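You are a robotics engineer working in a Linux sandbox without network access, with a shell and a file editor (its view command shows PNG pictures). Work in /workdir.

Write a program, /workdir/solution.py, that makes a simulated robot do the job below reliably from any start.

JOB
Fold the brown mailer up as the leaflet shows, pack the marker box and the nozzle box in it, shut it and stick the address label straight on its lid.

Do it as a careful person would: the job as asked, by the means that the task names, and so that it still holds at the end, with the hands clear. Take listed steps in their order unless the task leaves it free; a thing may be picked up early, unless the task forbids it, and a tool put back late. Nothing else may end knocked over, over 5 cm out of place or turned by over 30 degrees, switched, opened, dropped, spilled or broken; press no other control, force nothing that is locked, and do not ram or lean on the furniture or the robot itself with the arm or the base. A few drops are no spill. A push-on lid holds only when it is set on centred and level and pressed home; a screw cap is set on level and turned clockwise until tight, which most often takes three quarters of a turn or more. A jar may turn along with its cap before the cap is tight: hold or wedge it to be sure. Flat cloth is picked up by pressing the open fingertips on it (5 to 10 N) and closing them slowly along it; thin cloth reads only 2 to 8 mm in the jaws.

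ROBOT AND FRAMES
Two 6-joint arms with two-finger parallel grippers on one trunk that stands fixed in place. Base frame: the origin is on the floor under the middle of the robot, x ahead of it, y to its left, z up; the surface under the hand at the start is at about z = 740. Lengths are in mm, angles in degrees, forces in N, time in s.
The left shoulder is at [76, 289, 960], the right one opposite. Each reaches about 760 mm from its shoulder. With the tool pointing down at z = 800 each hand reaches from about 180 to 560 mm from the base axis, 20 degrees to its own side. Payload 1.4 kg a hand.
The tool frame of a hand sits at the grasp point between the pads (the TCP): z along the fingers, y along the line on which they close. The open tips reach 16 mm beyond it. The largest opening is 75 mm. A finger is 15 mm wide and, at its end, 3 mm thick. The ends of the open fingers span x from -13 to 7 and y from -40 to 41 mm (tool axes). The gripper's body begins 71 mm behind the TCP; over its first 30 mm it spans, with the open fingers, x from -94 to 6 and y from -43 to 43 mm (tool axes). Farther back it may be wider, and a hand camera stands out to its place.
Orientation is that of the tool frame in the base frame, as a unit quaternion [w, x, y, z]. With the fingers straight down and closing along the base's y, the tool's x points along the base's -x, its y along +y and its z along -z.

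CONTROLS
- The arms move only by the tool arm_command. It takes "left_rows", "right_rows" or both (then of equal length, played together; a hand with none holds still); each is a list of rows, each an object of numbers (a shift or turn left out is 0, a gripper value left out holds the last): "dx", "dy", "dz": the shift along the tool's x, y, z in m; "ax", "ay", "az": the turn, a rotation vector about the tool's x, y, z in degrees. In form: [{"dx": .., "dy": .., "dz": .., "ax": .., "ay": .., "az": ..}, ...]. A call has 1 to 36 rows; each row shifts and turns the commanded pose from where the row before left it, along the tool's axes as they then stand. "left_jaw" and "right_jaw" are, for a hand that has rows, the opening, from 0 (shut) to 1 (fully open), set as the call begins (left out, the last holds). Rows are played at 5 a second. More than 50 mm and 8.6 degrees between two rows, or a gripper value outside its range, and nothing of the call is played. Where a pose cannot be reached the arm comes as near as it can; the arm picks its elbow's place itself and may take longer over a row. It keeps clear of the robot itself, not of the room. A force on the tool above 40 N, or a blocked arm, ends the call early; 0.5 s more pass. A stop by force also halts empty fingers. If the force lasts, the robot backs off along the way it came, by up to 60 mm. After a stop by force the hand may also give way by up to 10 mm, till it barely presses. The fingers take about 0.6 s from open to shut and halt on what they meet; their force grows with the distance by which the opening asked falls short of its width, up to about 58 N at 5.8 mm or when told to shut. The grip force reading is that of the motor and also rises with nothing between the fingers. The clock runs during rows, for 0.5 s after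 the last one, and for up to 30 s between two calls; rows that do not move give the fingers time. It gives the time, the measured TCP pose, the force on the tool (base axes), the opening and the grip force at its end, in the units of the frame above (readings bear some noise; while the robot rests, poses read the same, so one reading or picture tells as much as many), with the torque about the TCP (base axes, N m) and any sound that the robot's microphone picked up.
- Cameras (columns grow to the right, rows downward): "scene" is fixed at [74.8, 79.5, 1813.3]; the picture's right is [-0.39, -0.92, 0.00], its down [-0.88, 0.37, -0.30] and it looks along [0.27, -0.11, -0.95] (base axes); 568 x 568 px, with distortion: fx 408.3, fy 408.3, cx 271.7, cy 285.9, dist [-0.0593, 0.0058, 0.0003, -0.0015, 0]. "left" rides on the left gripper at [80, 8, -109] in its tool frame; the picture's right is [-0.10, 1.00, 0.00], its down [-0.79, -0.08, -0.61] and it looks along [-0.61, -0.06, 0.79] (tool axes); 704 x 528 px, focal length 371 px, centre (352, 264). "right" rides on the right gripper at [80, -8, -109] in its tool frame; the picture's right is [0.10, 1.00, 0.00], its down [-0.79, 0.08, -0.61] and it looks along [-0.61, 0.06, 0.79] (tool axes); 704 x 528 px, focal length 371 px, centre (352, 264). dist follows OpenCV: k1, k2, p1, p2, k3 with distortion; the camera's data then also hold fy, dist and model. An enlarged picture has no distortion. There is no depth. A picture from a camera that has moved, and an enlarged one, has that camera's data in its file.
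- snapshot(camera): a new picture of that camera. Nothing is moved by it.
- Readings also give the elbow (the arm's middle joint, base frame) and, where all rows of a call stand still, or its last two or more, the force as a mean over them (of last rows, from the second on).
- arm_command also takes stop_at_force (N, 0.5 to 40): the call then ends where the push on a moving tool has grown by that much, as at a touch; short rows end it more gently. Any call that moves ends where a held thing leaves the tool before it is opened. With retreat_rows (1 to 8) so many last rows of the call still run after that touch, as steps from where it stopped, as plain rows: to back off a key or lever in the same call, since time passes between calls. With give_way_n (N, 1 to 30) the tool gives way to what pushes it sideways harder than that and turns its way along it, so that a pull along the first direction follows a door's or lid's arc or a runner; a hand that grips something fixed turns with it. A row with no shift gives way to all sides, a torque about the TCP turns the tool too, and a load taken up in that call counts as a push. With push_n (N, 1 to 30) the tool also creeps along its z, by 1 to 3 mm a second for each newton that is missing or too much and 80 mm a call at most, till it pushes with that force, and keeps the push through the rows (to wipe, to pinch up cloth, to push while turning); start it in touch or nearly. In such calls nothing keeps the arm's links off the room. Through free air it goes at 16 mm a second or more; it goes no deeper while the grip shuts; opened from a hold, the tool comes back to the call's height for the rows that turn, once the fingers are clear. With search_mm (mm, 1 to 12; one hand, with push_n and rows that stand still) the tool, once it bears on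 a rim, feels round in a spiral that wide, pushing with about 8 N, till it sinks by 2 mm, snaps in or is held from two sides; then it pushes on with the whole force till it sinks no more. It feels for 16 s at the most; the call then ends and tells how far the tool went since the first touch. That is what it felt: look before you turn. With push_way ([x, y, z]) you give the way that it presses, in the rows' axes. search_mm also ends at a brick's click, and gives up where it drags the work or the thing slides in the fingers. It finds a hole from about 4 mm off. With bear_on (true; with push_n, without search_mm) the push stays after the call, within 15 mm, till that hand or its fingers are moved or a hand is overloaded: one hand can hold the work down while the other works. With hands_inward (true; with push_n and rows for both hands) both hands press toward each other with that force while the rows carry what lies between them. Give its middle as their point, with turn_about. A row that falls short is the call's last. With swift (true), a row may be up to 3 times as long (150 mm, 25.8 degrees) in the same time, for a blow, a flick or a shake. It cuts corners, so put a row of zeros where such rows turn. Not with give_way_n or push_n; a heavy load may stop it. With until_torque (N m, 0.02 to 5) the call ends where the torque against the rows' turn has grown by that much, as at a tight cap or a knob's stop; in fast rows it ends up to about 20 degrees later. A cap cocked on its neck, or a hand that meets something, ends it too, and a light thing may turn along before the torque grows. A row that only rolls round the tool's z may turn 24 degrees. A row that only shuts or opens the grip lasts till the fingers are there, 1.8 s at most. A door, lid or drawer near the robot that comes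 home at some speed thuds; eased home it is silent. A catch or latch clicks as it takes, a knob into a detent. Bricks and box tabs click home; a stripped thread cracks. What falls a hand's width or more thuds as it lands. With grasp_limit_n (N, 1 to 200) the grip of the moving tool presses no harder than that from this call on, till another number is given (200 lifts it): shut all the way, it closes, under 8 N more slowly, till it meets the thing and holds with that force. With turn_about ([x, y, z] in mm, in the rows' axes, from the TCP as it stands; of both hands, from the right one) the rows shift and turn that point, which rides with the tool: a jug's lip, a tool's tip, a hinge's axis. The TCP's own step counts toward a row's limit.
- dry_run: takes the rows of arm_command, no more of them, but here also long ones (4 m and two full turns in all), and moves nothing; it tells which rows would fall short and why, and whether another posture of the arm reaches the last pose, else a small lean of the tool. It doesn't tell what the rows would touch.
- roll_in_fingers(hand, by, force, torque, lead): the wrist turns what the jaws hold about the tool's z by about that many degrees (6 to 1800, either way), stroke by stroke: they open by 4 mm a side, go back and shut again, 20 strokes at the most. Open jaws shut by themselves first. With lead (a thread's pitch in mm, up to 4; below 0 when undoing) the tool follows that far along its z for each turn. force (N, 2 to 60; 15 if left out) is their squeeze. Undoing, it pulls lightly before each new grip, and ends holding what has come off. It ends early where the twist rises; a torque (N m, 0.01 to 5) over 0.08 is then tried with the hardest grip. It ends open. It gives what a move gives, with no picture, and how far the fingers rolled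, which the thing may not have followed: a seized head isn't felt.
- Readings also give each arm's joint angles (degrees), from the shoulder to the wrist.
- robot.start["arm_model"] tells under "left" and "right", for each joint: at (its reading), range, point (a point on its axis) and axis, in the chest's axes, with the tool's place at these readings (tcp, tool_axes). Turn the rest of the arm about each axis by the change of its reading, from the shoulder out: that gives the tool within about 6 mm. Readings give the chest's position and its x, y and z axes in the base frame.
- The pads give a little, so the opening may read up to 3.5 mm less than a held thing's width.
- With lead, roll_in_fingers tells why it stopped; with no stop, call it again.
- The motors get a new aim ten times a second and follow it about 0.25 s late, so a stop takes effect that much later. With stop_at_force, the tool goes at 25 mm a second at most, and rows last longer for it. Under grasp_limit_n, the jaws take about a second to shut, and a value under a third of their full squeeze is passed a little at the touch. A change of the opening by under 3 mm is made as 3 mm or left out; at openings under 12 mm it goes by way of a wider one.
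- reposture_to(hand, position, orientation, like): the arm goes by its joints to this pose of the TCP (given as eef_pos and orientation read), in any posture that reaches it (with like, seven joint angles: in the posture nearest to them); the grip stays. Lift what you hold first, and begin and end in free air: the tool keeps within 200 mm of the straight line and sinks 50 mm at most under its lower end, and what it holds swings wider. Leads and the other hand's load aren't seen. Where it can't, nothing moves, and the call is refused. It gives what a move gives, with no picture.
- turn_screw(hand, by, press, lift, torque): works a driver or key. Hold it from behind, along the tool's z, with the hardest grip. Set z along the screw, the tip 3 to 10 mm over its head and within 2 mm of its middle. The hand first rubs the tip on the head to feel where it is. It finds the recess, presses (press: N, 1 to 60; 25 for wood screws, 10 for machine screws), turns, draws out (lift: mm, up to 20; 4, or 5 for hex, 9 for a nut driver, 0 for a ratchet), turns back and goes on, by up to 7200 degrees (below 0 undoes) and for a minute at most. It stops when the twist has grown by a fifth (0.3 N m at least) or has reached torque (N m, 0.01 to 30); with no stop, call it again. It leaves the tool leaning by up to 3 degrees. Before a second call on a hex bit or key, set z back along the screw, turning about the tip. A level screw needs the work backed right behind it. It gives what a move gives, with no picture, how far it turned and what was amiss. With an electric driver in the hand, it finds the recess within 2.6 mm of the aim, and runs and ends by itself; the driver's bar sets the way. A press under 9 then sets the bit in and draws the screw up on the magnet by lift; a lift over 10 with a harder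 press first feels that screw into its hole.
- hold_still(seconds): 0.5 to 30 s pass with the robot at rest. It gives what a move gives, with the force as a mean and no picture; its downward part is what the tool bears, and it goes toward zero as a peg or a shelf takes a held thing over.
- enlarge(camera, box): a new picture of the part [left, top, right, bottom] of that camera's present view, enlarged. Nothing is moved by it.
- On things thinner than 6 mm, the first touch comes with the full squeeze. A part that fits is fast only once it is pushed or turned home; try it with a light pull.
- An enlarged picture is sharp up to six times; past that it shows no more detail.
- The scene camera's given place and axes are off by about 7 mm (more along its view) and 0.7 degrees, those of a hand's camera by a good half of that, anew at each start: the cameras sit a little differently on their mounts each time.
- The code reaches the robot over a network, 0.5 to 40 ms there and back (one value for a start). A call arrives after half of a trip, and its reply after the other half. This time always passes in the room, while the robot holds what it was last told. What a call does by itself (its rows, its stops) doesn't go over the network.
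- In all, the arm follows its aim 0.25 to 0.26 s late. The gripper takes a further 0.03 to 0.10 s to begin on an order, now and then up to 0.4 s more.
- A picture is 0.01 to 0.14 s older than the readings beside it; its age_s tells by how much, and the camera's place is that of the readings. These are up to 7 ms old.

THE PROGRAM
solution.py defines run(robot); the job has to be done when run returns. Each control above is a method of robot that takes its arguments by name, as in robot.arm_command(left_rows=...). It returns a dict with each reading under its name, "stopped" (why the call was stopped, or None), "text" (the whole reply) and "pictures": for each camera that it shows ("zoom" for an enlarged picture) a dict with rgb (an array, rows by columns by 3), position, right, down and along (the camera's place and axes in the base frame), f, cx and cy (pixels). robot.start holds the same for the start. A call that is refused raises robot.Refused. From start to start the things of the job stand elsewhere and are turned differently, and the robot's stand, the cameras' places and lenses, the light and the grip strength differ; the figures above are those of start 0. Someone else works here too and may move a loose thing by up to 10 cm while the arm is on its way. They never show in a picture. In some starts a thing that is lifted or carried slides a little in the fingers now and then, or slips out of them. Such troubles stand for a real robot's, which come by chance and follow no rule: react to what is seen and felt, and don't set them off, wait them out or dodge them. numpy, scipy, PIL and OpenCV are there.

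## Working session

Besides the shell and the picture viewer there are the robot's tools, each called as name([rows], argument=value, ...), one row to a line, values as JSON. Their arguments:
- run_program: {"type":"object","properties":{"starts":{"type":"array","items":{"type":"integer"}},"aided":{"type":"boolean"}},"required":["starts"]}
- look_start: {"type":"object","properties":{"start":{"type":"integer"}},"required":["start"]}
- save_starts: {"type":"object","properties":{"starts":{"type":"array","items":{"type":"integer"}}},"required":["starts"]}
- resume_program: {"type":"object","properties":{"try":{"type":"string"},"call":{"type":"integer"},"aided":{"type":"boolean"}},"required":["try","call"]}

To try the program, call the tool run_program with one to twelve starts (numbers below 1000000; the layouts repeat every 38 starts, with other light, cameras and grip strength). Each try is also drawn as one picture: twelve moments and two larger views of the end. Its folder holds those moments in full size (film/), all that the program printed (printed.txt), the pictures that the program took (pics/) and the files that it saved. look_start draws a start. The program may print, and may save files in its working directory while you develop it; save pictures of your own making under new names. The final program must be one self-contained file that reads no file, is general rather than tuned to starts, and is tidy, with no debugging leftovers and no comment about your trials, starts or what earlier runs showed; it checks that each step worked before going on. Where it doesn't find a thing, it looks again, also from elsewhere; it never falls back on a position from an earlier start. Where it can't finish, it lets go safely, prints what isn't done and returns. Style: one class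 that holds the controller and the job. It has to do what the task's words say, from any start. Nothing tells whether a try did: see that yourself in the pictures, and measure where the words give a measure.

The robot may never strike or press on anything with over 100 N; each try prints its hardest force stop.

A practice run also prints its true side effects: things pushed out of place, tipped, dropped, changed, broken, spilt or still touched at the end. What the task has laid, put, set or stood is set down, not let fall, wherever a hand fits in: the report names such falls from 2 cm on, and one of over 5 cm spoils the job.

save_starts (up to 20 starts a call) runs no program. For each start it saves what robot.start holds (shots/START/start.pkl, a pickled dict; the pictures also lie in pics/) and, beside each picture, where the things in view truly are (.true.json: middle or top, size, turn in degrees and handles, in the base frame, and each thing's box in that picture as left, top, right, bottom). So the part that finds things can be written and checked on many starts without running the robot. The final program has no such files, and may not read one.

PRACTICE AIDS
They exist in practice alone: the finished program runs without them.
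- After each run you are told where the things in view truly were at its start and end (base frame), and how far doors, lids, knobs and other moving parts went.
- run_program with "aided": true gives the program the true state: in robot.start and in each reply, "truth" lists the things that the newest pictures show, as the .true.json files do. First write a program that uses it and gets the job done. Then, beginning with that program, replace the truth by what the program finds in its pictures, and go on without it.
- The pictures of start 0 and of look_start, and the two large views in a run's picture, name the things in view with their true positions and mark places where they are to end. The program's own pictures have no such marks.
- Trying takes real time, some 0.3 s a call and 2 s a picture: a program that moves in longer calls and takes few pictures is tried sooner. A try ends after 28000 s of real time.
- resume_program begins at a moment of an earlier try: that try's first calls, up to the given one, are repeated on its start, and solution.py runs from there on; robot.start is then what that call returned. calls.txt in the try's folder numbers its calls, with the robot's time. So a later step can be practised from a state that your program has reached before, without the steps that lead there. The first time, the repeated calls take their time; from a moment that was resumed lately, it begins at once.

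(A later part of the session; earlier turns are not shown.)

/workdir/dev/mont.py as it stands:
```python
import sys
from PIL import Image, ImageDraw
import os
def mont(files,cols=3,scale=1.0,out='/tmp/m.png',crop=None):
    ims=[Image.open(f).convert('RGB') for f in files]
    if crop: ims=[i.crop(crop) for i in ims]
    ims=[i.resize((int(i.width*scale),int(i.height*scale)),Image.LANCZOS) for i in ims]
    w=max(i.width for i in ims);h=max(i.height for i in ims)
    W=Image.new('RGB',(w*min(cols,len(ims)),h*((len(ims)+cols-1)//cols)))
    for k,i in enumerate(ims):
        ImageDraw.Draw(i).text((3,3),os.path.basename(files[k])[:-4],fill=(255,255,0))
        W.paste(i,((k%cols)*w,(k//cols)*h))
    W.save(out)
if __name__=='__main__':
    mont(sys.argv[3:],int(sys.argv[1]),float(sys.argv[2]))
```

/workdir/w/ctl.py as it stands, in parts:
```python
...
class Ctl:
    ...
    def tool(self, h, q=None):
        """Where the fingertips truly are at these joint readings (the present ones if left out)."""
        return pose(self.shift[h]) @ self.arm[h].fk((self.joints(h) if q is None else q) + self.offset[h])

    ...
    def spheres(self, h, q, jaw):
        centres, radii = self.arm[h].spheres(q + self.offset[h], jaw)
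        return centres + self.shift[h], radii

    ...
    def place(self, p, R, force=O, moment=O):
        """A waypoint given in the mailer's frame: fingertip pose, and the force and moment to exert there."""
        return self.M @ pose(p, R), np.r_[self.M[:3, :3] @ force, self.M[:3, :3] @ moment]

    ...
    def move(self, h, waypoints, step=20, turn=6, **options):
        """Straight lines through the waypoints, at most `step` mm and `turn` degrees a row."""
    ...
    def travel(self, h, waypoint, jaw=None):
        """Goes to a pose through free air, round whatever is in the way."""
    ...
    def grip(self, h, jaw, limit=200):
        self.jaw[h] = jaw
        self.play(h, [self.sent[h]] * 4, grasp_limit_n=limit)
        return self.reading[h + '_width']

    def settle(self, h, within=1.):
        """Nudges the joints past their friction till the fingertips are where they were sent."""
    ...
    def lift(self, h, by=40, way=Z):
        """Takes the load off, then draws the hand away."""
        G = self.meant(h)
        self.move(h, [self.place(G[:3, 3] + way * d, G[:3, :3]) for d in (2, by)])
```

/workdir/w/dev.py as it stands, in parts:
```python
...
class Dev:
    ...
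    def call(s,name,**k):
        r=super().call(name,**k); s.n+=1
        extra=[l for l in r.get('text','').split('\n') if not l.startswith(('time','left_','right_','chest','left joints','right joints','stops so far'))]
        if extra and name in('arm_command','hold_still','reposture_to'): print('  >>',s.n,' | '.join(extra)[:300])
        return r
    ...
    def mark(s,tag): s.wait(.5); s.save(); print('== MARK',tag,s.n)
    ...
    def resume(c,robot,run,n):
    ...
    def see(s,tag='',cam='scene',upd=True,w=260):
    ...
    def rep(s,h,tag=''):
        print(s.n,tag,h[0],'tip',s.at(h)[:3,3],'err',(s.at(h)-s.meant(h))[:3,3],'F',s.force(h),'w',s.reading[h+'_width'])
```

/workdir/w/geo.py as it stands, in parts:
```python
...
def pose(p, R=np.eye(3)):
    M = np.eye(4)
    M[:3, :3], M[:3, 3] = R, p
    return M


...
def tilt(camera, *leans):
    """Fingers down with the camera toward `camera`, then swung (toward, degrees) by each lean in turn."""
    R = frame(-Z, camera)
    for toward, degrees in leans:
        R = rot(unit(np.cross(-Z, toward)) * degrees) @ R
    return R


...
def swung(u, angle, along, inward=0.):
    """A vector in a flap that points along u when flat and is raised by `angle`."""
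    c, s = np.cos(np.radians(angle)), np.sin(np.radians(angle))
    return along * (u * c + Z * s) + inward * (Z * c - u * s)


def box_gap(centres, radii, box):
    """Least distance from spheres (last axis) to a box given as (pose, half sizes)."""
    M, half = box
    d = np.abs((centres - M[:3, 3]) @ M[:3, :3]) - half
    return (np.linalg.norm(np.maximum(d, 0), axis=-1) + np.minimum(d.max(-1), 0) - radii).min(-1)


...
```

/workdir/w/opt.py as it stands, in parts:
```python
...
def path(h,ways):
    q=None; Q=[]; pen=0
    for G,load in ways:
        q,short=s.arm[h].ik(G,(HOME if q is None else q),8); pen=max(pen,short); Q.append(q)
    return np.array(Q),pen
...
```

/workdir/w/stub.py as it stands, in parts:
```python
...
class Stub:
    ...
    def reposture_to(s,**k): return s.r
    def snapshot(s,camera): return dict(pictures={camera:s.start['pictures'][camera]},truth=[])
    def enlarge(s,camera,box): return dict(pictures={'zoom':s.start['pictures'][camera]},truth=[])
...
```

View /tmp/m.png

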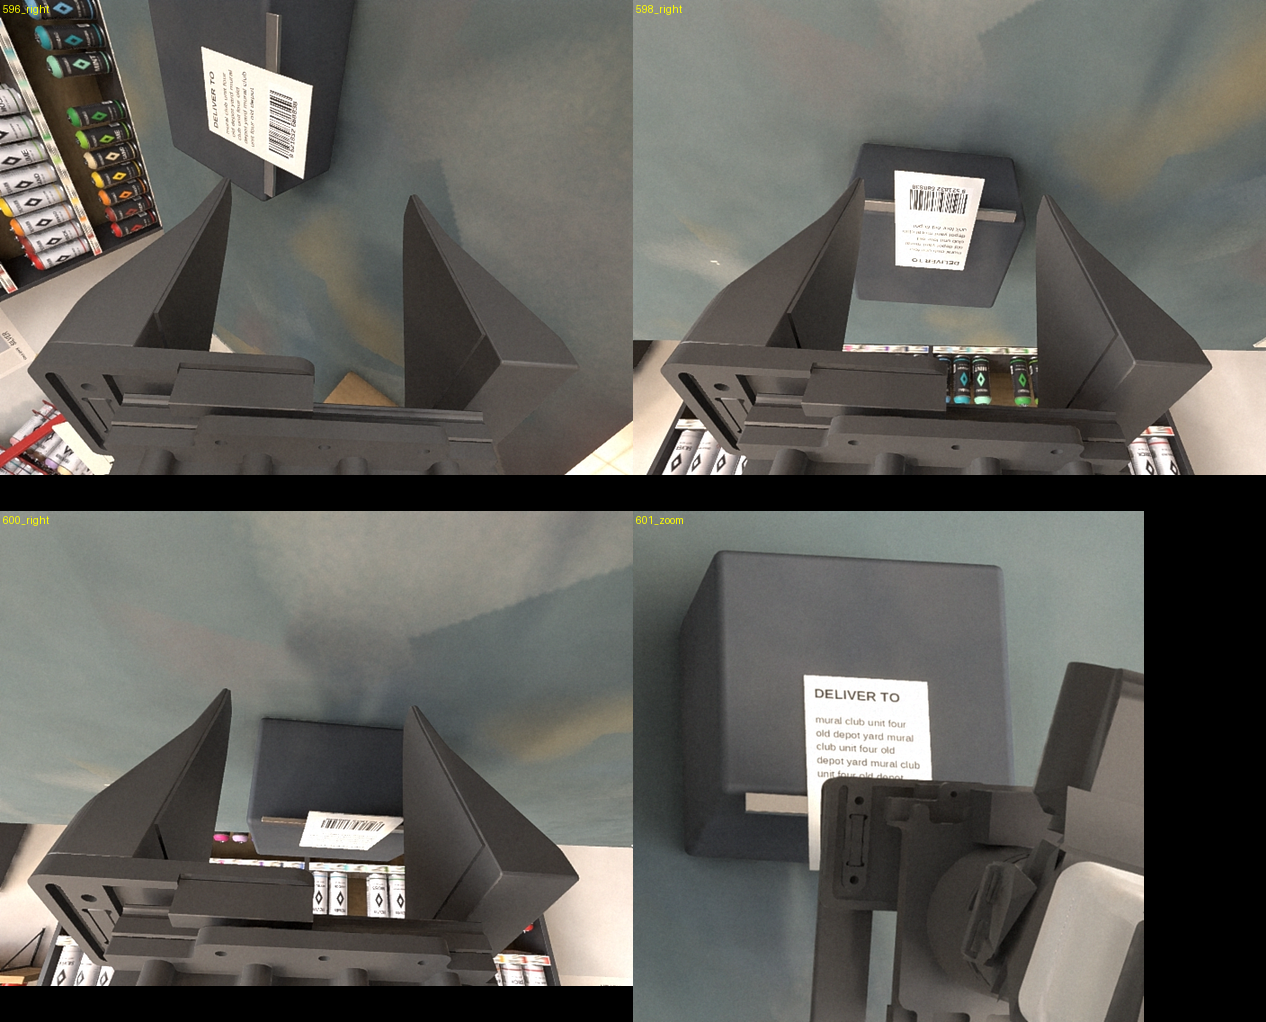

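```bash
cd /workdir; cat > /tmp/o3.py <<'E'
import sys; sys.path.insert(0,'/workdir/w')
from opt import *
import json
def truth(i):
    D={}
    for c in ('scene','left','right'):
        for t in json.load(open(f'/workdir/shots/{i}/pics/000_{c}.true.json'))['things']: D[t['name']]=t
    return D
def ok(L,lean,cam,pts):
    R=tilt(cam*X,(Y,lean)); ways=[(L@pose(p,R),np.zeros(6)) for p in pts(R)]
    Q,pen=path('right',ways); C,Rr=s.arm['right'].spheres(Q,36)
    return pen<1 and box_gap(C,Rr,PLATFORM).min()>5
pts=lambda R:[np.array([0,-29,3])-35*R[:,2],[0,-29,3],[0,-12,50]]
for i in range(38):
    t=truth(i).get('address label')
    if not t: continue
    L=pose(t['centre'],rot(Z*t['yaw']))
    print(i,t['centre'][:2],t['yaw'],*[(cam,[l for l in range(30,86,5) if ok(L,l,cam,pts)][::1]) for cam in (1,-1)])
for x,y in ((350,10),(370,0),(400,0),(400,-60)):
    L=pose([x,y-22,808],rot(Z*-90)); print(x,y,*[(cam,[l for l in range(30,86,5) if ok(L,l,cam,pts)]) for cam in (1,-1)])
E
python /tmp/o3.py | sed -E 's/\[([0-9]+), [0-9, ]*, ([0-9]+)\]\)/\1-\2)/g'
```

```text
0 [463.0, -479.0] -68.0 (1, []) (-1, 30-85)
1 [647.0, -278.0] -83.0 (1, 30-75) (-1, 30-75)
2 [468.0, -418.0] -126.0 (1, 30-70) (-1, 30-60)
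3 [443.0, -287.0] -115.0 (1, 30-70) (-1, [])
4 [358.0, -413.0] -59.0 (1, []) (-1, 30-50)
5 [354.0, -411.0] -68.0 (1, []) (-1, 30-50)
6 [506.0, -484.0] -69.0 (1, []) (-1, 30-85)
7 [554.0, -444.0] -115.0 (1, 30-70) (-1, 30-70)
8 [385.0, -485.0] -80.0 (1, []) (-1, 30-65)
9 [545.0, -381.0] -98.0 (1, 30-65) (-1, 30-70)
10 [484.0, -400.0] -70.0 (1, []) (-1, 30-80)
11 [516.0, -371.0] -59.0 (1, []) (-1, 30-85)
12 [516.0, -431.0] -98.0 (1, 30-65) (-1, 30-70)
13 [417.0, -276.0] -60.0 (1, []) (-1, 30-70)
14 [495.0, -453.0] -75.0 (1, []) (-1, 30-80)
15 [400.0, -486.0] -96.0 (1, []) (-1, 30-60)
17 [546.0, -380.0] -85.0 (1, 30-65) (-1, 30-70)
18 [382.0, -331.0] -77.0 (1, [30, 35]) (-1, 30-50)
19 [483.0, -347.0] -116.0 (1, 30-70) (-1, 30-60)
20 [585.0, -403.0] -59.0 (1, [80]) (-1, 30-85)
21 [481.0, -483.0] -56.0 (1, []) (-1, 30-80)
22 [556.0, -513.0] -87.0 (1, 60-75) (-1, 30-80)
23 [530.0, -334.0] -99.0 (1, 30-65) (-1, 30-65)
24 [567.0, -350.0] -124.0 (1, 30-80) (-1, [70, 75])
25 [632.0, -367.0] -123.0 (1, 30-85) (-1, 60-75)
26 [534.0, -321.0] -103.0 (1, 30-70) (-1, 30-65)
27 [561.0, -268.0] -129.0 (1, 30-85) (-1, [])
28 [430.0, -309.0] -80.0 (1, 30-45) (-1, 30-55)
29 [440.0, -448.0] -90.0 (1, [50, 55]) (-1, 30-65)
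30 [375.0, -500.0] -66.0 (1, []) (-1, 30-80)
31 [338.0, -429.0] -103.0 (1, [30, 35]) (-1, 30-40)
32 [384.0, -447.0] -108.0 (1, 30-40) (-1, 30-45)
33 [534.0, -420.0] -86.0 (1, 30-70) (-1, 30-75)
34 [436.0, -479.0] -107.0 (1, 30-55) (-1, 30-60)
35 [463.0, -379.0] -95.0 (1, 30-55) (-1, 30-60)
36 [457.0, -351.0] -84.0 (1, 30-50) (-1, 30-65)
37 [536.0, -386.0] -66.0 (1, [75]) (-1, 30-80)
350 10 (1, 30-50) (-1, [])
370 0 (1, 30-50) (-1, [])
400 0 (1, 30-55) (-1, [])
400 -60 (1, 30-55) (-1, [])
```

```bash
cd /workdir; cat > /tmp/o3.py <<'E'
import sys; sys.path.insert(0,'/workdir/w')
from opt import *
import json
def truth(i):
    D={}
    for c in ('scene','left','right'):
        for t in json.load(open(f'/workdir/shots/{i}/pics/000_{c}.true.json'))['things']: D[t['name']]=t
    return D
def ok(L,lean,cam,sl,pts):
    R=tilt(cam*X,(X,sl),(Y,lean)); q=HOME
    for p in pts(R):
        q,sh=s.arm['right'].ik(L@pose(p,R),q,6)
        if sh>1: return False
        C,Rr=s.arm['right'].spheres(q,36)
        if box_gap(C,Rr,PLATFORM).min()<5: return False
    return True
pts=lambda R:[np.array([0,-29,3])-35*R[:,2],[0,-29,3],[0,-12,50]]
SL=range(-40,41,10)
def row(L,leans): return ' | '.join(''.join('#' if ok(L,l,cam,sl,pts) else '.' for sl in SL) for cam in (1,-1) for l in leans)
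for x,y in ((350,10),(390,0),(370,-50)):
    print('%8s'%f'{x},{y}',row(pose([x,y-22,808],rot(Z*-90)),(35,45,55)))
for i in range(38):
    t=truth(i).get('address label')
    if t: print('%8d'%i,row(pose(t['centre'],rot(Z*t['yaw'])),(35,45,55)))
E
python /tmp/o3.py
```

```text
  350,10 ########. | ########. | ......... | ......... | ......... | .........
   390,0 ########. | ########. | ########. | ......... | #........ | .#.......
 370,-50 ########. | .#######. | ......##. | ##....... | #........ | .........
       0 ......... | ......... | ......... | ..####### | ..####### | ..#######
       1 .######## | .######## | ######### | ######### | ######### | #########
       2 ######### | ######### | ######### | #####.... | #####.... | #####....
       3 ######### | ######### | ..####### | ####..... | ####..... | #........
       4 ......... | ......... | ......... | .#######. | .#######. | ..##.....
       5 ......... | ......... | ......... | .#######. | .######.. | .###.....
       6 ......... | ......... | ........# | ..####### | ..####### | ..#######
       7 ######### | ######### | ######### | #######.. | #######.. | #######..
       8 ........# | ......... | ......... | .######## | .#######. | .######..
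       9 .######## | .######## | ######### | ######### | ######### | #########
      10 .......## | ......### | ......### | .######## | .######## | .########
      11 ......... | ........# | .......## | ..####### | .######## | .########
      12 ..####### | ..####### | ..####### | ######### | ######### | #########
      13 .....#### | ........# | ......... | ######### | #######.. | ######...
      14 .......## | .......## | ......### | .######## | .######## | .########
      15 .....#### | .....#### | ....#..## | ######### | ######### | ######...
      17 ...###### | ...###### | ...###### | ######### | ######### | #########
      18 ....##### | ........# | ......... | ######### | ######... | #####....
      19 ######### | ######### | ######### | #####.... | #####.... | #####....
      20 ......... | ......... | ........# | ...###### | ...###### | ..#######
      21 ......... | ......... | ......... | ...###### | ...###### | ...######
      22 .....#### | .....#### | ....##### | ..####### | .######## | .########
      23 ######### | ######### | ######### | ########. | ########. | ########.
      24 ########. | ########. | ########. | ###...... | ####..... | ####.....
      25 ######... | #######.. | ########. | ####..... | ####..... | #####....
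      26 ######### | ######### | ######### | #######.. | #######.. | #######..
      27 #######.. | #######.. | #######.. | ......... | ......... | #........
      28 ...###### | ...###### | .......## | ######### | ######### | #####....
      29 ....##### | ....##### | ....##### | ######### | ######### | #########
      30 ......... | ......... | ......... | ..####### | ..####### | ..#######
      31 ...###### | .......## | ........# | ######### | #####.... | .##......
      32 ..####### | ..####### | ......### | ######### | ########. | ####.....
      33 ....##### | ...###### | ...###### | ######### | ######### | #########
      34 ..####### | ..####### | ..####### | ######### | ######### | #########
      35 ..####### | ..####### | ..####### | ######### | ######### | #########
      36 ...###### | ...###### | ...###### | ######### | ######### | ######..#
      37 .......## | .......## | ......### | .######## | .######## | .########
```

```bash
cd /workdir
cat > w/label.py <<'E'
from lid import *


class Label(Lid):
    def strip(self, h, L, camera, lean=45):
        """Pinches the free end of the label at L and peels it off its liner."""
        R, free = tilt(camera * X, (Y, lean)), np.zeros(6)
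        p = np.array([0, -30, 2.])

        def way(off):
            return L @ pose(p + off, R), free

        self.travel(h, way(-40 * R[:, 2]), 34)
        self.settle(h)
        self.look()
        self.move(h, [way(O)], 8)
        self.settle(h)
        self.look()
        self.grip(h, 0, 10)
        self.look()
        for free_length in (30, 50, 72):
            self.move(h, [way((free_length - swung(Y, 0, free_length * .77)[1]) * Y + free_length * .64 * Z)], 5)
            self.look()
        self.move(h, [way(10 * Y + 80 * Z)], 8)
        self.look()

    def look(self, h='right'):
        r = self.call('snapshot', camera=h)
        self.rep(h)
        print('     ', [(t['centre'], t['yaw'], t['tilt'], t['foot_top_z']) for t in r['truth'] if t['name'] == 'address label'], self.tool(h)[:3, 3])


class Job(Dev, Label):
    pass
E
cat > solution.py <<'E'
import sys; sys.path.insert(0,'/workdir/w')
from label import *
def run(robot):
    s=Job.resume(robot,'054_start35',520); s.angles.update({'lid':90,'tuck flap':90})
    L=pose([463,-379,815],rot(Z*-95)); h='right'
    s.things['feeder']=(L@pose([0,41,-38]),np.array([60,59,38]))
    s.strip(h,L,1); s.mark('stripped')
E
python w/stub.py 35
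```

```text
      [] [ 404.9 -373.9  845.4]
      [] [ 433.1 -376.4  817.1]
      [] [ 433.1 -376.4  817.1]
   527 right strip 22 {'feeder': 12}
      [] [ 440.  -377.   836.3]
      [] [ 444.6 -377.4  849.1]
      [] [ 449.6 -377.8  863.2]
      [] [ 443.1 -377.3  897.1]
== MARK stripped 535
end 0.2s
```

resume_program(try="054_start35", call=520, aided=true)

```text
start 35: the program ran to its end; ended at 924 s after 23 calls; force stops 0; side effects: none; picture: runs/056_start35/film.png
truly, at the start (base frame, mm): brown mailer middle [408.0, -31.0, 741.0], turned -90.0 degrees; marker box middle [412.0, 330.0, 758.0], turned 32.0 degrees; brown mailer inside top [412.0, -31.0, 743.0], turned -90.0 degrees; nozzle box middle [483.0, 375.0, 758.0], turned 32.0 degrees; address label middle [463.0, -379.0, 815.0], turned -95.0 degrees; brown mailer right front ear middle [321.0, -147.0, 741.0], turned to -0.0 degrees (shut 90.0, open 0.0); brown mailer front wall middle [319.0, -32.0, 741.0], turned to 0.0 degrees (shut 90.0, open 0.0); brown mailer right outer wall middle [408.0, -157.0, 741.0], turned to -0.0 degrees (shut 90.0, open 0.0); brown mailer right wall top middle [409.0, -193.0, 741.0], turned to 0.0 degrees (shut 90.0, open 0.0); brown mailer right inner wall middle [409.0, -228.0, 741.0], turned to 0.0 degrees (shut 90.0, open 0.0); brown mailer left front ear middle [320.0, 83.0, 741.0], turned to -0.0 degrees (shut 90.0, open 0.0); brown mailer left wall top middle [407.0, 131.0, 741.0], turned to 0.0 degrees (shut 90.0, open 0.0); brown mailer left inner wall middle [407.0, 166.0, 741.0], turned to 0.0 degrees (shut 90.0, open 0.0); brown mailer left outer wall middle [407.0, 95.0, 741.0], turned to -0.0 degrees (shut 90.0, open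 0.0); brown mailer right back ear middle [496.0, -146.0, 741.0], turned to 0.0 degrees (shut 90.0, open 0.0); brown mailer back wall middle [497.0, -31.0, 741.0], turned to -0.0 degrees (shut 90.0, open 0.0)
truly, at the end (base frame, mm): address label middle [484.0, -410.0, 815.0], turned -141.0 degrees; label feeder middle [504.0, -382.0, 777.0], turned -95.0 degrees; web order board middle [452.0, 344.0, 744.0], turned 32.0 degrees; brown mailer left wall top middle [354.0, 100.0, 807.0], turned to 85.0 degrees (shut 90.0, open 0.0); brown mailer left outer wall middle [354.0, 103.0, 774.0], turned to 89.6 degrees (shut 90.0, open 0.0); brown mailer left inner wall middle [354.0, 96.0, 775.0], turned to 94.3 degrees (shut 90.0, open 0.0); brown mailer left lid wing middle [355.0, 90.0, 780.0], turned to 93.6 degrees (shut 90.0, open 0.0); brown mailer right wall top middle [350.0, -81.0, 807.0], turned to 88.1 degrees (shut 90.0, open 0.0); brown mailer right outer wall middle [350.0, -84.0, 774.0], turned to 89.6 degrees (shut 90.0, open 0.0); brown mailer right inner wall middle [350.0, -77.0, 775.0], turned to 91.2 degrees (shut 90.0, open 0.0); web order leaflet middle [695.0, 320.0, 873.0], turned -90.0 degrees; brown mailer lid middle [353.0, 10.0, 804.0], turned to 91.3 degrees (shut 90.0, open 0.0); brown mailer front wall middle [295.0, 11.0, 774.0], turned to 89.2 degrees (shut 90.0, open 0.0); brown mailer tuck flap middle [298.0, 11.0, 773.0], turned to 88.4 degrees (shut 90.0, open 0.0); brown mailer back wall middle [408.0, 8.0, 774.0], turned to 91.2 degrees (shut 90.0, open 0.0)
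truly, parts that move: brown mailer right front ear turns from 90 (shut) to 0 (open) degrees: -0 at the start, -0 to -0 on the way, -0 at the end; brown mailer front wall turns from 90 (shut) to 0 (open) degrees: 0 at the start, 0 to 89.2 on the way, 89.2 at the end; brown mailer right outer wall turns from 90 (shut) to 0 (open) degrees: -0 at the start, -0 to 89.6 on the way, 89.6 at the end; brown mailer right wall top turns from 90 (shut) to 0 (open) degrees: 0 at the start, 0 to 88.1 on the way, 88.1 at the end; brown mailer right inner wall turns from 90 (shut) to 0 (open) degrees: 0 at the start, 0 to 91.2 on the way, 91.2 at the end; brown mailer left front ear turns from 90 (shut) to 0 (open) degrees: -0 at the start, -0 to -0 on the way, -0 at the end; brown mailer left wall top turns from 90 (shut) to 0 (open) degrees: 0 at the start, 0 to 85 on the way, 85 at the end; brown mailer left inner wall turns from 90 (shut) to 0 (open) degrees: 0 at the start, 0 to 94.3 on the way, 94.3 at the end
524  r tip [382.8  60.  105.9] err [-0.1  0.4  0.6] F [-0.4 -2.4  0.8] w 34.2
      [([463.0, -379.0, 815.0], -95.0, 0, [814.0, 816.0])] [ 405.3 -373.8  845.9]
530  r tip [384.9  86.7  75.2] err [ 0.  -1.1 -1.8] F [ 0.5 -1.4  1.2] w 34.2
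      [([463.0, -379.0, 815.0], -95.0, 0, [814.0, 816.0])] [ 432.  -376.4  815.2]
  >> 531 stopped in row 4 (right hand): the held thing left the tool; the commanded pose is now the measured one
534  r tip [386.3  89.8  77.8] err [1.4 1.9 0.8] F [-1.2 -2.8  1.7] w 0.0
      [([484.0, -410.0, 815.0], -141.0, 0, [815.0, 816.0])] [ 435.  -377.8  817.8]
536  r tip [385.4  95.8  97.8] err [0.  1.  1.6] F [ 0.3  0.2 -2. ] w 0.0
      [([484.0, -410.0, 815.0], -141.0, 0, [815.0, 816.0])] [ 441.  -377.   837.8]
538  r tip [385.5 100.2 111. ] err [-0.2  0.9  2. ] F [-1.4 -1.1 -1.9] w 0.0
      [([484.0, -410.0, 815.0], -141.0, 0, [815.0, 816.0])] [ 445.4 -377.2  851. ]
540  r tip [385.6 104.4 124.6] err [-0.5  0.   1.5] F [-0.4  0.1 -1. ] w 0.0
      [([484.0, -410.0, 815.0], -141.0, 0, [815.0, 816.0])] [ 449.6 -377.4  864.6]
542  r tip [385.   97.5 158.8] err [-0.7 -0.4  1.8] F [-0.6  0.3 -1.1] w 0.0
      [([484.0, -410.0, 815.0], -141.0, 0, [815.0, 816.0])] [ 442.7 -376.6  898.8]
== MARK stripped 543
```

```bash
cd /workdir; python dev/mont.py 3 0.6 $(ls runs/056_start35/pics/*right.png | tail -7)
```

```text
(no output)
```

View /tmp/m.png

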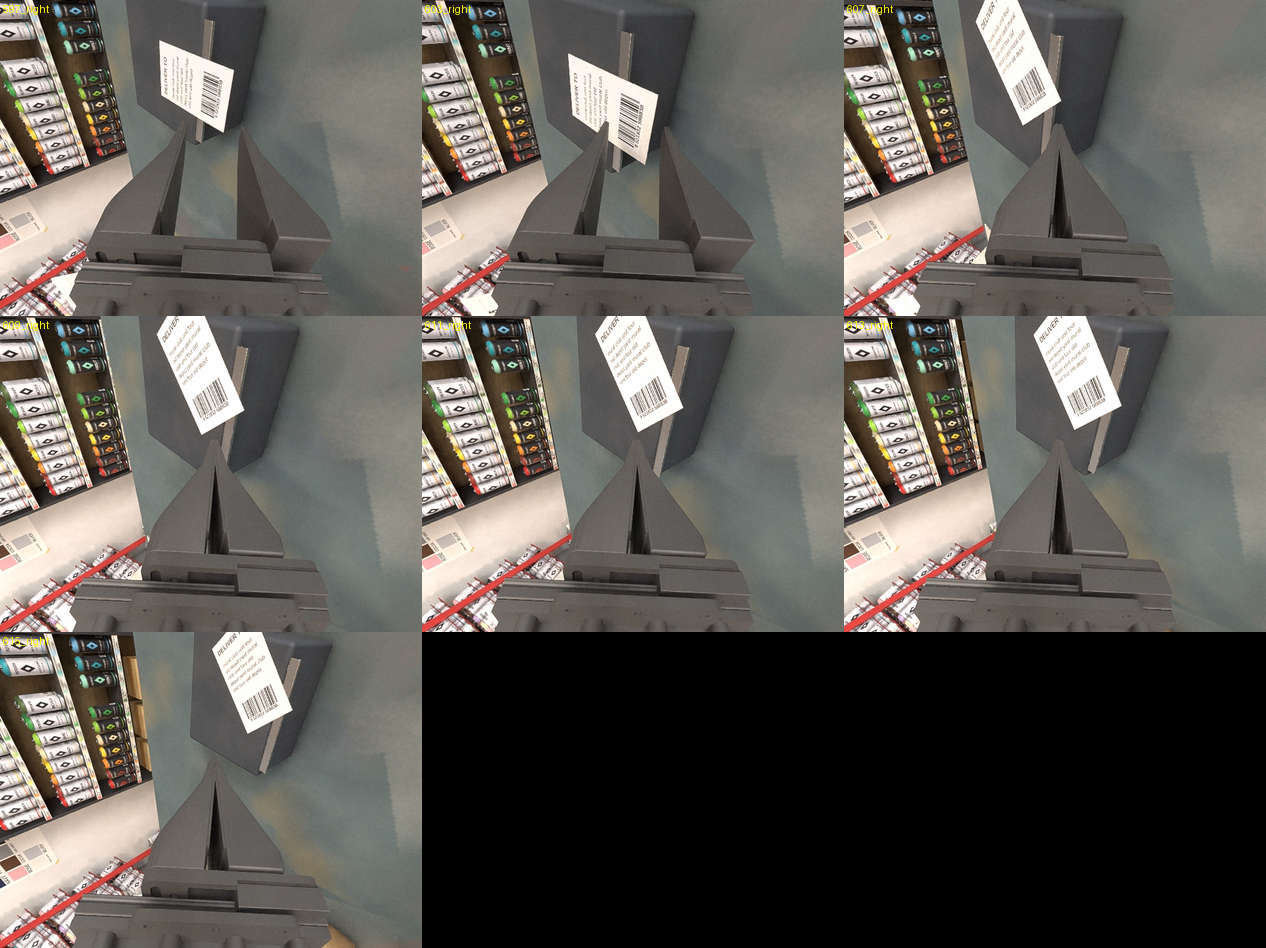

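```bash
cd /workdir; cat > solution.py <<'E'
import sys; sys.path.insert(0,'/workdir/w')
from label import *
def run(robot):
    s=Job.resume(robot,'054_start35',520); s.angles.update({'lid':90,'tuck flap':90})
    L=pose([463,-379,815],rot(Z*-95)); h='right'
    s.things['feeder']=(L@pose([0,41,-38]),np.array([60,59,38]))
    R=tilt(X,(Y,55)); j=np.array([0,np.cos(np.radians(55)),np.sin(np.radians(55))]); free=np.zeros(6)
    def way(low,jaw): return L@pose(np.array(low)+j*jaw/2,R),free
    def look():
        r=s.call('enlarge',camera=h,box=[200,60,500,300]); s.rep(h)
        print('     ', [(t['centre'], t['yaw'], t['tilt'], t['foot_top_z']) for t in r['truth'] if t['name'] == 'address label'], put(inv(L),s.tool(h)[:3, 3]))
    s.travel(h,way([0,-55,5],40),40); s.settle(h)
    s.move(h,[way([0,-30,-14],40)],6); s.settle(h); look(); s.mark('under')
    for z in (-8,-4,0,4,10,18,28):
        s.move(h,[way([0,-30+max(0,z)*.3,z],40)],2); look()
E
python w/stub.py 35
```

```text
   522 right run 13 {'feeder': 11}
      [] [  0.  -18.5   2.5]
== MARK under 524
   525 right run 15 {'feeder': 11}
      [] [ -0.  -18.5   8.5]
   527 right run 15 {'feeder': 11}
      [] [ -0.  -18.5  12.5]
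   529 right run 15 {'feeder': 11}
      [] [ -0.  -18.5  16.5]
   531 right run 15 {'feeder': 12}
      [] [ -0.  -17.3  20.5]
   533 right run 15 {'feeder': 12}
      [] [ -0.  -15.5  26.5]
      [] [ -0.  -13.1  34.5]
      [] [ -0.  -10.1  44.5]
end 0.3s
```

resume_program(try="054_start35", call=520, aided=true)

```text
start 35: the program ran to its end; ended at 923 s after 23 calls; force stops 0; side effects: none; picture: runs/057_start35/film.png
truly, at the start (base frame, mm): brown mailer middle [408.0, -31.0, 741.0], turned -90.0 degrees; marker box middle [412.0, 330.0, 758.0], turned 32.0 degrees; brown mailer inside top [412.0, -31.0, 743.0], turned -90.0 degrees; nozzle box middle [483.0, 375.0, 758.0], turned 32.0 degrees; address label middle [463.0, -379.0, 815.0], turned -95.0 degrees; brown mailer right front ear middle [321.0, -147.0, 741.0], turned to -0.0 degrees (shut 90.0, open 0.0); brown mailer front wall middle [319.0, -32.0, 741.0], turned to 0.0 degrees (shut 90.0, open 0.0); brown mailer right outer wall middle [408.0, -157.0, 741.0], turned to -0.0 degrees (shut 90.0, open 0.0); brown mailer right wall top middle [409.0, -193.0, 741.0], turned to 0.0 degrees (shut 90.0, open 0.0); brown mailer right inner wall middle [409.0, -228.0, 741.0], turned to 0.0 degrees (shut 90.0, open 0.0); brown mailer left front ear middle [320.0, 83.0, 741.0], turned to -0.0 degrees (shut 90.0, open 0.0); brown mailer left wall top middle [407.0, 131.0, 741.0], turned to 0.0 degrees (shut 90.0, open 0.0); brown mailer left inner wall middle [407.0, 166.0, 741.0], turned to 0.0 degrees (shut 90.0, open 0.0); brown mailer left outer wall middle [407.0, 95.0, 741.0], turned to -0.0 degrees (shut 90.0, open 0.0); brown mailer right back ear middle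 [496.0, -146.0, 741.0], turned to 0.0 degrees (shut 90.0, open 0.0); brown mailer back wall middle [497.0, -31.0, 741.0], turned to -0.0 degrees (shut 90.0, open 0.0)
truly, at the end (base frame, mm): address label middle [463.0, -379.0, 815.0], turned -95.0 degrees; label feeder middle [504.0, -382.0, 777.0], turned -95.0 degrees; web order board middle [452.0, 344.0, 744.0], turned 32.0 degrees; brown mailer left wall top middle [354.0, 100.0, 807.0], turned to 85.0 degrees (shut 90.0, open 0.0); brown mailer left outer wall middle [354.0, 103.0, 774.0], turned to 89.6 degrees (shut 90.0, open 0.0); brown mailer left inner wall middle [354.0, 96.0, 775.0], turned to 94.3 degrees (shut 90.0, open 0.0); brown mailer left lid wing middle [355.0, 90.0, 780.0], turned to 93.6 degrees (shut 90.0, open 0.0); brown mailer right wall top middle [350.0, -81.0, 807.0], turned to 88.1 degrees (shut 90.0, open 0.0); brown mailer right outer wall middle [350.0, -84.0, 774.0], turned to 89.6 degrees (shut 90.0, open 0.0); brown mailer right inner wall middle [350.0, -77.0, 775.0], turned to 91.2 degrees (shut 90.0, open 0.0); web order leaflet middle [695.0, 320.0, 873.0], turned -90.0 degrees; brown mailer lid middle [353.0, 10.0, 804.0], turned to 91.3 degrees (shut 90.0, open 0.0); brown mailer front wall middle [295.0, 11.0, 774.0], turned to 89.2 degrees (shut 90.0, open 0.0); brown mailer tuck flap middle [298.0, 11.0, 773.0], turned to 88.4 degrees (shut 90.0, open 0.0); brown mailer back wall middle [408.0, 8.0, 774.0], turned to 91.2 degrees (shut 90.0, open 0.0)
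truly, parts that move: brown mailer right front ear turns from 90 (shut) to 0 (open) degrees: -0 at the start, -0 to -0 on the way, -0 at the end; brown mailer front wall turns from 90 (shut) to 0 (open) degrees: 0 at the start, 0 to 89.2 on the way, 89.2 at the end; brown mailer right outer wall turns from 90 (shut) to 0 (open) degrees: -0 at the start, -0 to 89.6 on the way, 89.6 at the end; brown mailer right wall top turns from 90 (shut) to 0 (open) degrees: 0 at the start, 0 to 88.1 on the way, 88.1 at the end; brown mailer right inner wall turns from 90 (shut) to 0 (open) degrees: 0 at the start, 0 to 91.2 on the way, 91.2 at the end; brown mailer left front ear turns from 90 (shut) to 0 (open) degrees: -0 at the start, -0 to -0 on the way, -0 at the end; brown mailer left wall top turns from 90 (shut) to 0 (open) degrees: 0 at the start, 0 to 85 on the way, 85 at the end; brown mailer left inner wall turns from 90 (shut) to 0 (open) degrees: 0 at the start, 0 to 94.3 on the way, 94.3 at the end
528  r tip [386.   99.5  76.6] err [ 0.3  0.2 -0.8] F [-0.7 -0.9  1.4] w 40.2
      [([463.0, -379.0, 815.0], -95.0, 0, [814.0, 816.0])] [  0.3 -18.3   1.6]
== MARK under 529
531  r tip [385.5 101.2  87.8] err [-0.2  1.9  4.4] F [ 1.1  1.3 -2.7] w 40.3
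      [([464.0, -379.0, 819.0], -95.0, 0, [815.0, 822.0])] [ -0.4 -16.6  12.8]
533  r tip [385.7 102.1  92.8] err [-0.1  2.8  5.5] F [ 0.3  0.4 -1.4] w 40.2
      [([464.0, -379.0, 821.0], -95.0, 0, [815.0, 826.0])] [ -0.3 -15.7  17.8]
535  r tip [385.5 100.4  95.5] err [-0.2  1.1  4.2] F [-0.2  0.8 -2.7] w 40.2
      [([465.0, -379.0, 822.0], -95.0, 0, [815.0, 828.0])] [ -0.3 -17.5  20.5]
537  r tip [385.9  99.9  98.6] err [ 0.1 -0.6  3.2] F [ 1.3  0.2 -2.2] w 40.2
      [([465.0, -379.0, 822.0], -95.0, 0, [815.0, 830.0])] [  0.1 -17.9  23.6]
539  r tip [385.3 100.7 104.4] err [-0.6 -1.5  3. ] F [ 0.4  0.3 -1.5] w 40.2
      [([467.0, -379.0, 825.0], -95.0, 0, [815.0, 834.0])] [ -0.5 -17.1  29.4]
541  r tip [385.6 103.3 111.9] err [-0.5 -1.4  2.5] F [ 0.4  0.1 -1.4] w 40.2
      [([470.0, -379.0, 828.0], -95.0, 0, [815.0, 840.0])] [ -0.4 -14.5  36.9]
543  r tip [385.5 106.5 121.4] err [-0.8 -1.2  2. ] F [ 0.6  1.  -1.7] w 40.2
      [([463.0, -379.0, 815.0], -95.0, 0, [814.0, 816.0])] [ -0.7 -11.4  46.4]
```

```bash
cd /workdir; python dev/mont.py 3 0.55 $(ls runs/057_start35/pics/*zoom.png | tail -8)
```

```text
(no output)
```

View /tmp/m.png

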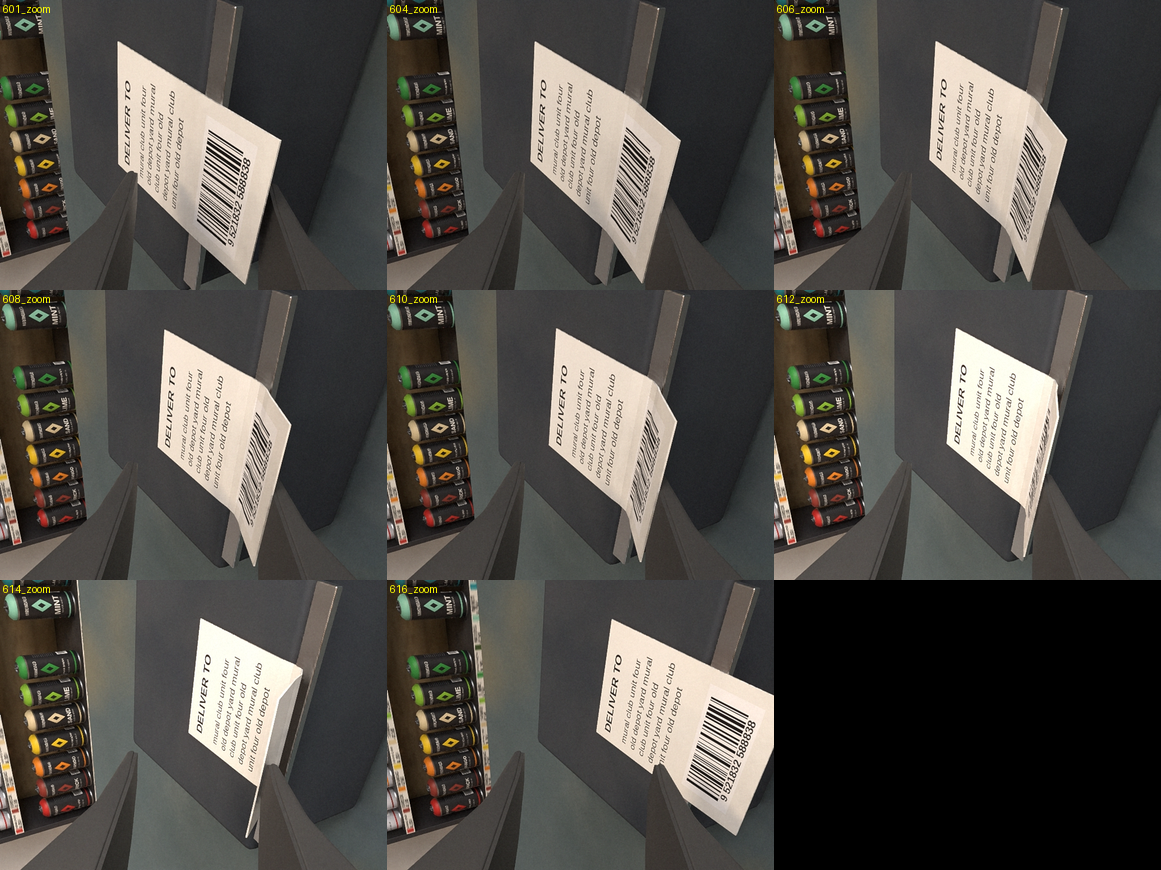

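```bash
cd /workdir; cat > solution.py <<'E'
import sys; sys.path.insert(0,'/workdir/w')
from label import *
def run(robot):
    s=Job.resume(robot,'057_start35',529)
    L=pose([463,-379,815],rot(Z*-95)); h='right'
    R=tilt(X,(Y,55)); j=np.array([0,np.cos(np.radians(55)),np.sin(np.radians(55))]); free=np.zeros(6)
    def way(low,jaw): return L@pose(np.array(low)+j*jaw/2,R),free
    def look():
        r=s.call('enlarge',camera=h,box=[200,60,500,300]); s.rep(h)
        print('     ', [(t['centre'], t['yaw'], t['tilt'], t['foot_top_z']) for t in r['truth'] if t['name'] == 'address label'], put(inv(L),s.tool(h)[:3, 3]))
    s.move(h,[way([0,-29,2],40),way([0,-21,4],40)],3); look()
    for jaw in (27,14):
        s.jaw[h]=jaw; s.move(h,[way([0,-21,4],jaw)],4); look()
    s.mark('scooped')
    s.jaw[h]=0; s.move(h,[way([0,-21,4],0)]*4,2,grasp_limit_n=6); s.grip(h,0,6); look(); s.mark('pinched')
    for n in (20,35,50,64):
        s.move(h,[way([0,-21+n*(1-.77),n*.64],0)],4); look()
    s.move(h,[way([0,-6,80],0)],6); look(); s.mark('peeled')
E
python w/stub.py 35 | tail -1
```

```text
end 0.1s
```

resume_program(try="057_start35", call=529, aided=true)

```text
start 35: the program ran to its end; ended at 932 s after 22 calls; force stops 0; side effects: parcel label is still touched; picture: runs/058_start35/film.png
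truly, at the start (base frame, mm): brown mailer middle [408.0, -31.0, 741.0], turned -90.0 degrees; marker box middle [412.0, 330.0, 758.0], turned 32.0 degrees; brown mailer inside top [412.0, -31.0, 743.0], turned -90.0 degrees; nozzle box middle [483.0, 375.0, 758.0], turned 32.0 degrees; address label middle [463.0, -379.0, 815.0], turned -95.0 degrees; brown mailer right front ear middle [321.0, -147.0, 741.0], turned to -0.0 degrees (shut 90.0, open 0.0); brown mailer front wall middle [319.0, -32.0, 741.0], turned to 0.0 degrees (shut 90.0, open 0.0); brown mailer right outer wall middle [408.0, -157.0, 741.0], turned to -0.0 degrees (shut 90.0, open 0.0); brown mailer right wall top middle [409.0, -193.0, 741.0], turned to 0.0 degrees (shut 90.0, open 0.0); brown mailer right inner wall middle [409.0, -228.0, 741.0], turned to 0.0 degrees (shut 90.0, open 0.0); brown mailer left front ear middle [320.0, 83.0, 741.0], turned to -0.0 degrees (shut 90.0, open 0.0); brown mailer left wall top middle [407.0, 131.0, 741.0], turned to 0.0 degrees (shut 90.0, open 0.0); brown mailer left inner wall middle [407.0, 166.0, 741.0], turned to 0.0 degrees (shut 90.0, open 0.0); brown mailer left outer wall middle [407.0, 95.0, 741.0], turned to -0.0 degrees (shut 90.0, open 0.0); brown mailer right back ear middle [496.0, -146.0, 741.0], turned to 0.0 degrees (shut 90.0, open 0.0); brown mailer back wall middle [497.0, -31.0, 741.0], turned to -0.0 degrees (shut 90.0, open 0.0)
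truly, at the end (base frame, mm): address label middle [473.0, -379.0, 882.0], turned -94.0 degrees; label feeder middle [504.0, -382.0, 777.0], turned -95.0 degrees; web order board middle [452.0, 344.0, 744.0], turned 32.0 degrees; brown mailer left wall top middle [354.0, 100.0, 807.0], turned to 85.0 degrees (shut 90.0, open 0.0); brown mailer left outer wall middle [354.0, 103.0, 774.0], turned to 89.6 degrees (shut 90.0, open 0.0); brown mailer left inner wall middle [354.0, 96.0, 775.0], turned to 94.3 degrees (shut 90.0, open 0.0); brown mailer left lid wing middle [355.0, 90.0, 780.0], turned to 93.6 degrees (shut 90.0, open 0.0); brown mailer right wall top middle [350.0, -81.0, 807.0], turned to 88.1 degrees (shut 90.0, open 0.0); brown mailer right outer wall middle [350.0, -84.0, 774.0], turned to 89.6 degrees (shut 90.0, open 0.0); brown mailer right inner wall middle [350.0, -77.0, 775.0], turned to 91.2 degrees (shut 90.0, open 0.0); web order leaflet middle [695.0, 320.0, 873.0], turned -90.0 degrees; brown mailer lid middle [353.0, 10.0, 804.0], turned to 91.3 degrees (shut 90.0, open 0.0); brown mailer front wall middle [295.0, 11.0, 774.0], turned to 89.2 degrees (shut 90.0, open 0.0); brown mailer tuck flap middle [298.0, 11.0, 773.0], turned to 88.4 degrees (shut 90.0, open 0.0); brown mailer back wall middle [408.0, 8.0, 774.0], turned to 91.2 degrees (shut 90.0, open 0.0)
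truly, parts that move: brown mailer right front ear turns from 90 (shut) to 0 (open) degrees: -0 at the start, -0 to -0 on the way, -0 at the end; brown mailer front wall turns from 90 (shut) to 0 (open) degrees: 0 at the start, 0 to 89.2 on the way, 89.2 at the end; brown mailer right outer wall turns from 90 (shut) to 0 (open) degrees: -0 at the start, -0 to 89.6 on the way, 89.6 at the end; brown mailer right wall top turns from 90 (shut) to 0 (open) degrees: 0 at the start, 0 to 88.1 on the way, 88.1 at the end; brown mailer right inner wall turns from 90 (shut) to 0 (open) degrees: 0 at the start, 0 to 91.2 on the way, 91.2 at the end; brown mailer left front ear turns from 90 (shut) to 0 (open) degrees: -0 at the start, -0 to -0 on the way, -0 at the end; brown mailer left wall top turns from 90 (shut) to 0 (open) degrees: 0 at the start, 0 to 85 on the way, 85 at the end; brown mailer left inner wall turns from 90 (shut) to 0 (open) degrees: 0 at the start, 0 to 94.3 on the way, 94.3 at the end
531  r tip [386.6 105.2  95.6] err [ 0.2 -3.1  0.2] F [-1.3 -1.4  0.5] w 40.2
      [([465.0, -379.0, 823.0], -95.0, 0, [815.0, 831.0])] [  0.4 -12.6  20.6]
533  r tip [385.6  99.5  88.6] err [-0.5 -5.1 -1.5] F [-0.1  1.2  1.2] w 27.2
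      [([465.0, -379.0, 822.0], -95.0, 0, [815.0, 829.0])] [ -0.2 -18.4  13.6]
535  r tip [385.3  95.2  82.5] err [-0.5 -5.6 -2.3] F [-0.5 -0.2  1.4] w 14.2
      [([465.0, -379.0, 822.0], -95.0, 0, [815.0, 828.0])] [ -0.1 -22.6   7.5]
== MARK scooped 536
539  r tip [385.5  93.9  80.2] err [ 0.  -2.9  1.1] F [0.3 0.7 2.6] w 0.4
      [([465.0, -379.0, 823.0], -95.0, 0, [815.0, 832.0])] [  0.2 -23.9   5.2]
== MARK pinched 540
542  r tip [387.  100.2  92.1] err [ 1.2 -1.2  4.3] F [ 0.2  1.2 -3.9] w 0.4
      [([471.0, -379.0, 829.0], -95.0, 17, [815.0, 843.0])] [  1.2 -17.5  17.1]
544  r tip [385.7 103.1 101.7] err [-0.4 -1.7  4.3] F [ 0.4 -0.6 -2. ] w 0.4
      [([472.0, -379.0, 834.0], -95.0, 25, [815.0, 852.0])] [ -0.2 -14.7  26.7]
546  r tip [387.  106.9 111.5] err [ 0.6 -1.4  4.5] F [-0.2 -1.4 -1.3] w 0.4
      [([474.0, -379.0, 839.0], -95.0, 34, [815.0, 862.0])] [  0.7 -10.9  36.5]
548  r tip [386.7 109.9 119.8] err [ 0.1 -1.6  3.9] F [ 0.5  0.  -1.3] w 0.4
      [([474.0, -379.0, 843.0], -95.0, 40, [816.0, 870.0])] [ 0.2 -7.9 44.8]
550  r tip [386.4 109.8 158.9] err [-0.2 -2.   3.9] F [-0.4  0.5 -2.4] w 0.4
      [([473.0, -379.0, 882.0], -94.0, 40, [855.0, 908.0])] [-0.1 -8.  83.9]
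== MARK peeled 551
```

```bash
cd /workdir; python dev/mont.py 3 0.55 $(ls runs/058_start35/pics/*zoom.png | tail -9)
```

```text
(no output)
```

View /tmp/m.png

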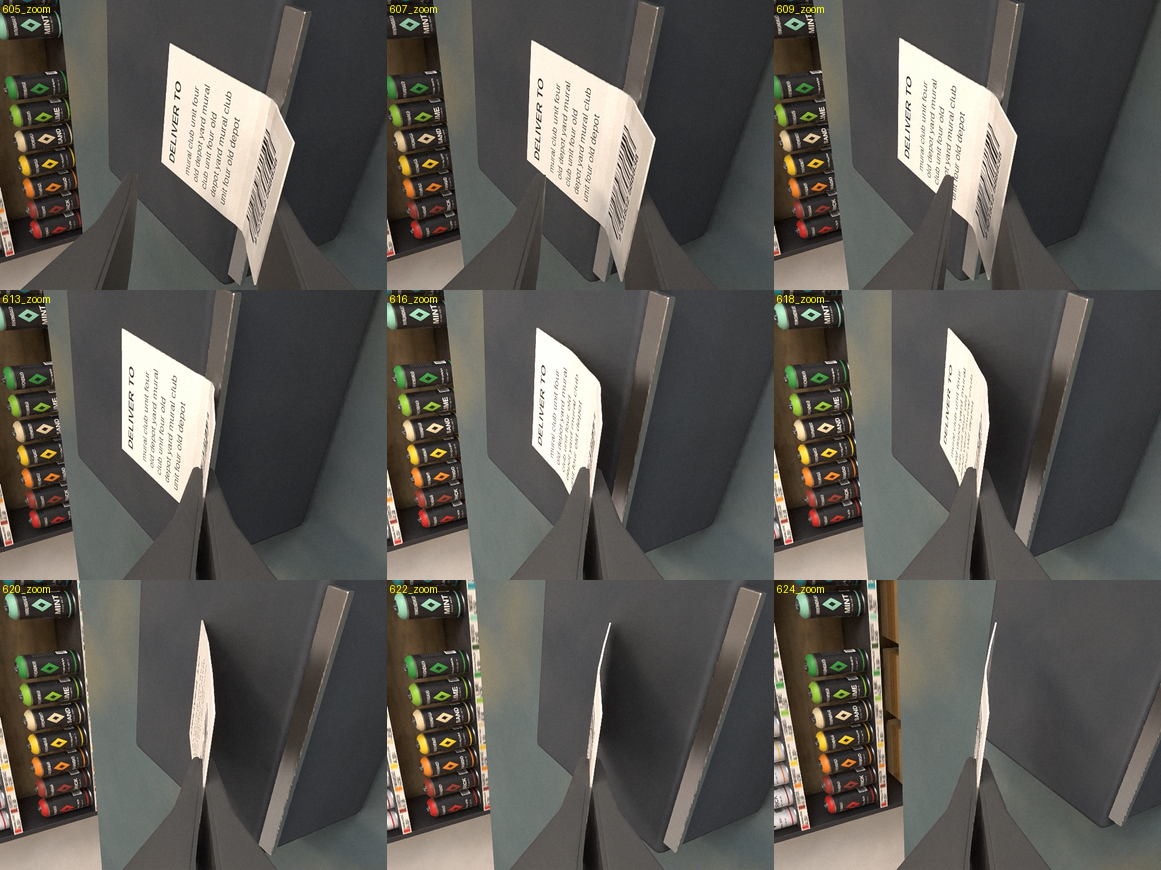

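```bash
cd /workdir
cat > solution.py <<'E'
import sys; sys.path.insert(0,'/workdir/w')
from label import *
def run(robot):
    s=Job.resume(robot,'058_start35',551); h='right'; s.M=pose([352,10,740],rot(Z*-91))
    def look(cam='left'):
        r=s.call('snapshot',camera=cam); s.rep(h)
        print('     ', [(put(inv(s.M),t['centre']), t['yaw'], t['tilt'], t['foot_top_z']) for t in r['truth'] if t['name'] in('address label','brown mailer')])
    R=tilt(X,(Y,46)); j=R@Y*np.sign((R@Y)[2])
    def way(n,high=0,jaw=0,back=0): return s.place(np.array([22,44-67+n*(1-.66),66.5+n*.75+high])+j*jaw/2-back*R[:,2],R)
    s.move(h,[way(67,45)]); s.move(h,[way(67,12)],8); s.settle(h)
    P=tilt(-X,(X,28))
    s.travel('left',s.place([-5,28,125],P),0); look(); s.see('',upd=False,w=130); s.mark('hover')
    for n in (64,45,25,8):
        s.move(h,[way(n)],4); look()
    s.mark('laid')
    s.move('left',[s.place([22,25,80],P)]); s.settle('left'); s.move('left',[s.place([22,25,70],P),s.place([22,25,68],P,-8*Z)],6); look(); look(h)
    s.jaw[h]=14; s.move(h,[way(8,jaw=14)]*2); look()
    s.move(h,[s.place([22,-70,76]+j*7,R)],5); look()
    s.lift(h,50); s.lift('left',50); look(); s.see('',upd=False,w=130); s.mark('left')
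E
python w/stub.py 35 | grep -v '\[\]'
```

```text
   554 left run 12 {'arms': 10}
== MARK hover 557
   558 right run 14 {'arms': 10}
== MARK laid 566
   573 right run 18 {'plat': 5, 'cmdplat': 4}
   575 right lift 228 {'plat': 6, 'cmdplat': 5}
== MARK left 579
end 0.4s
```

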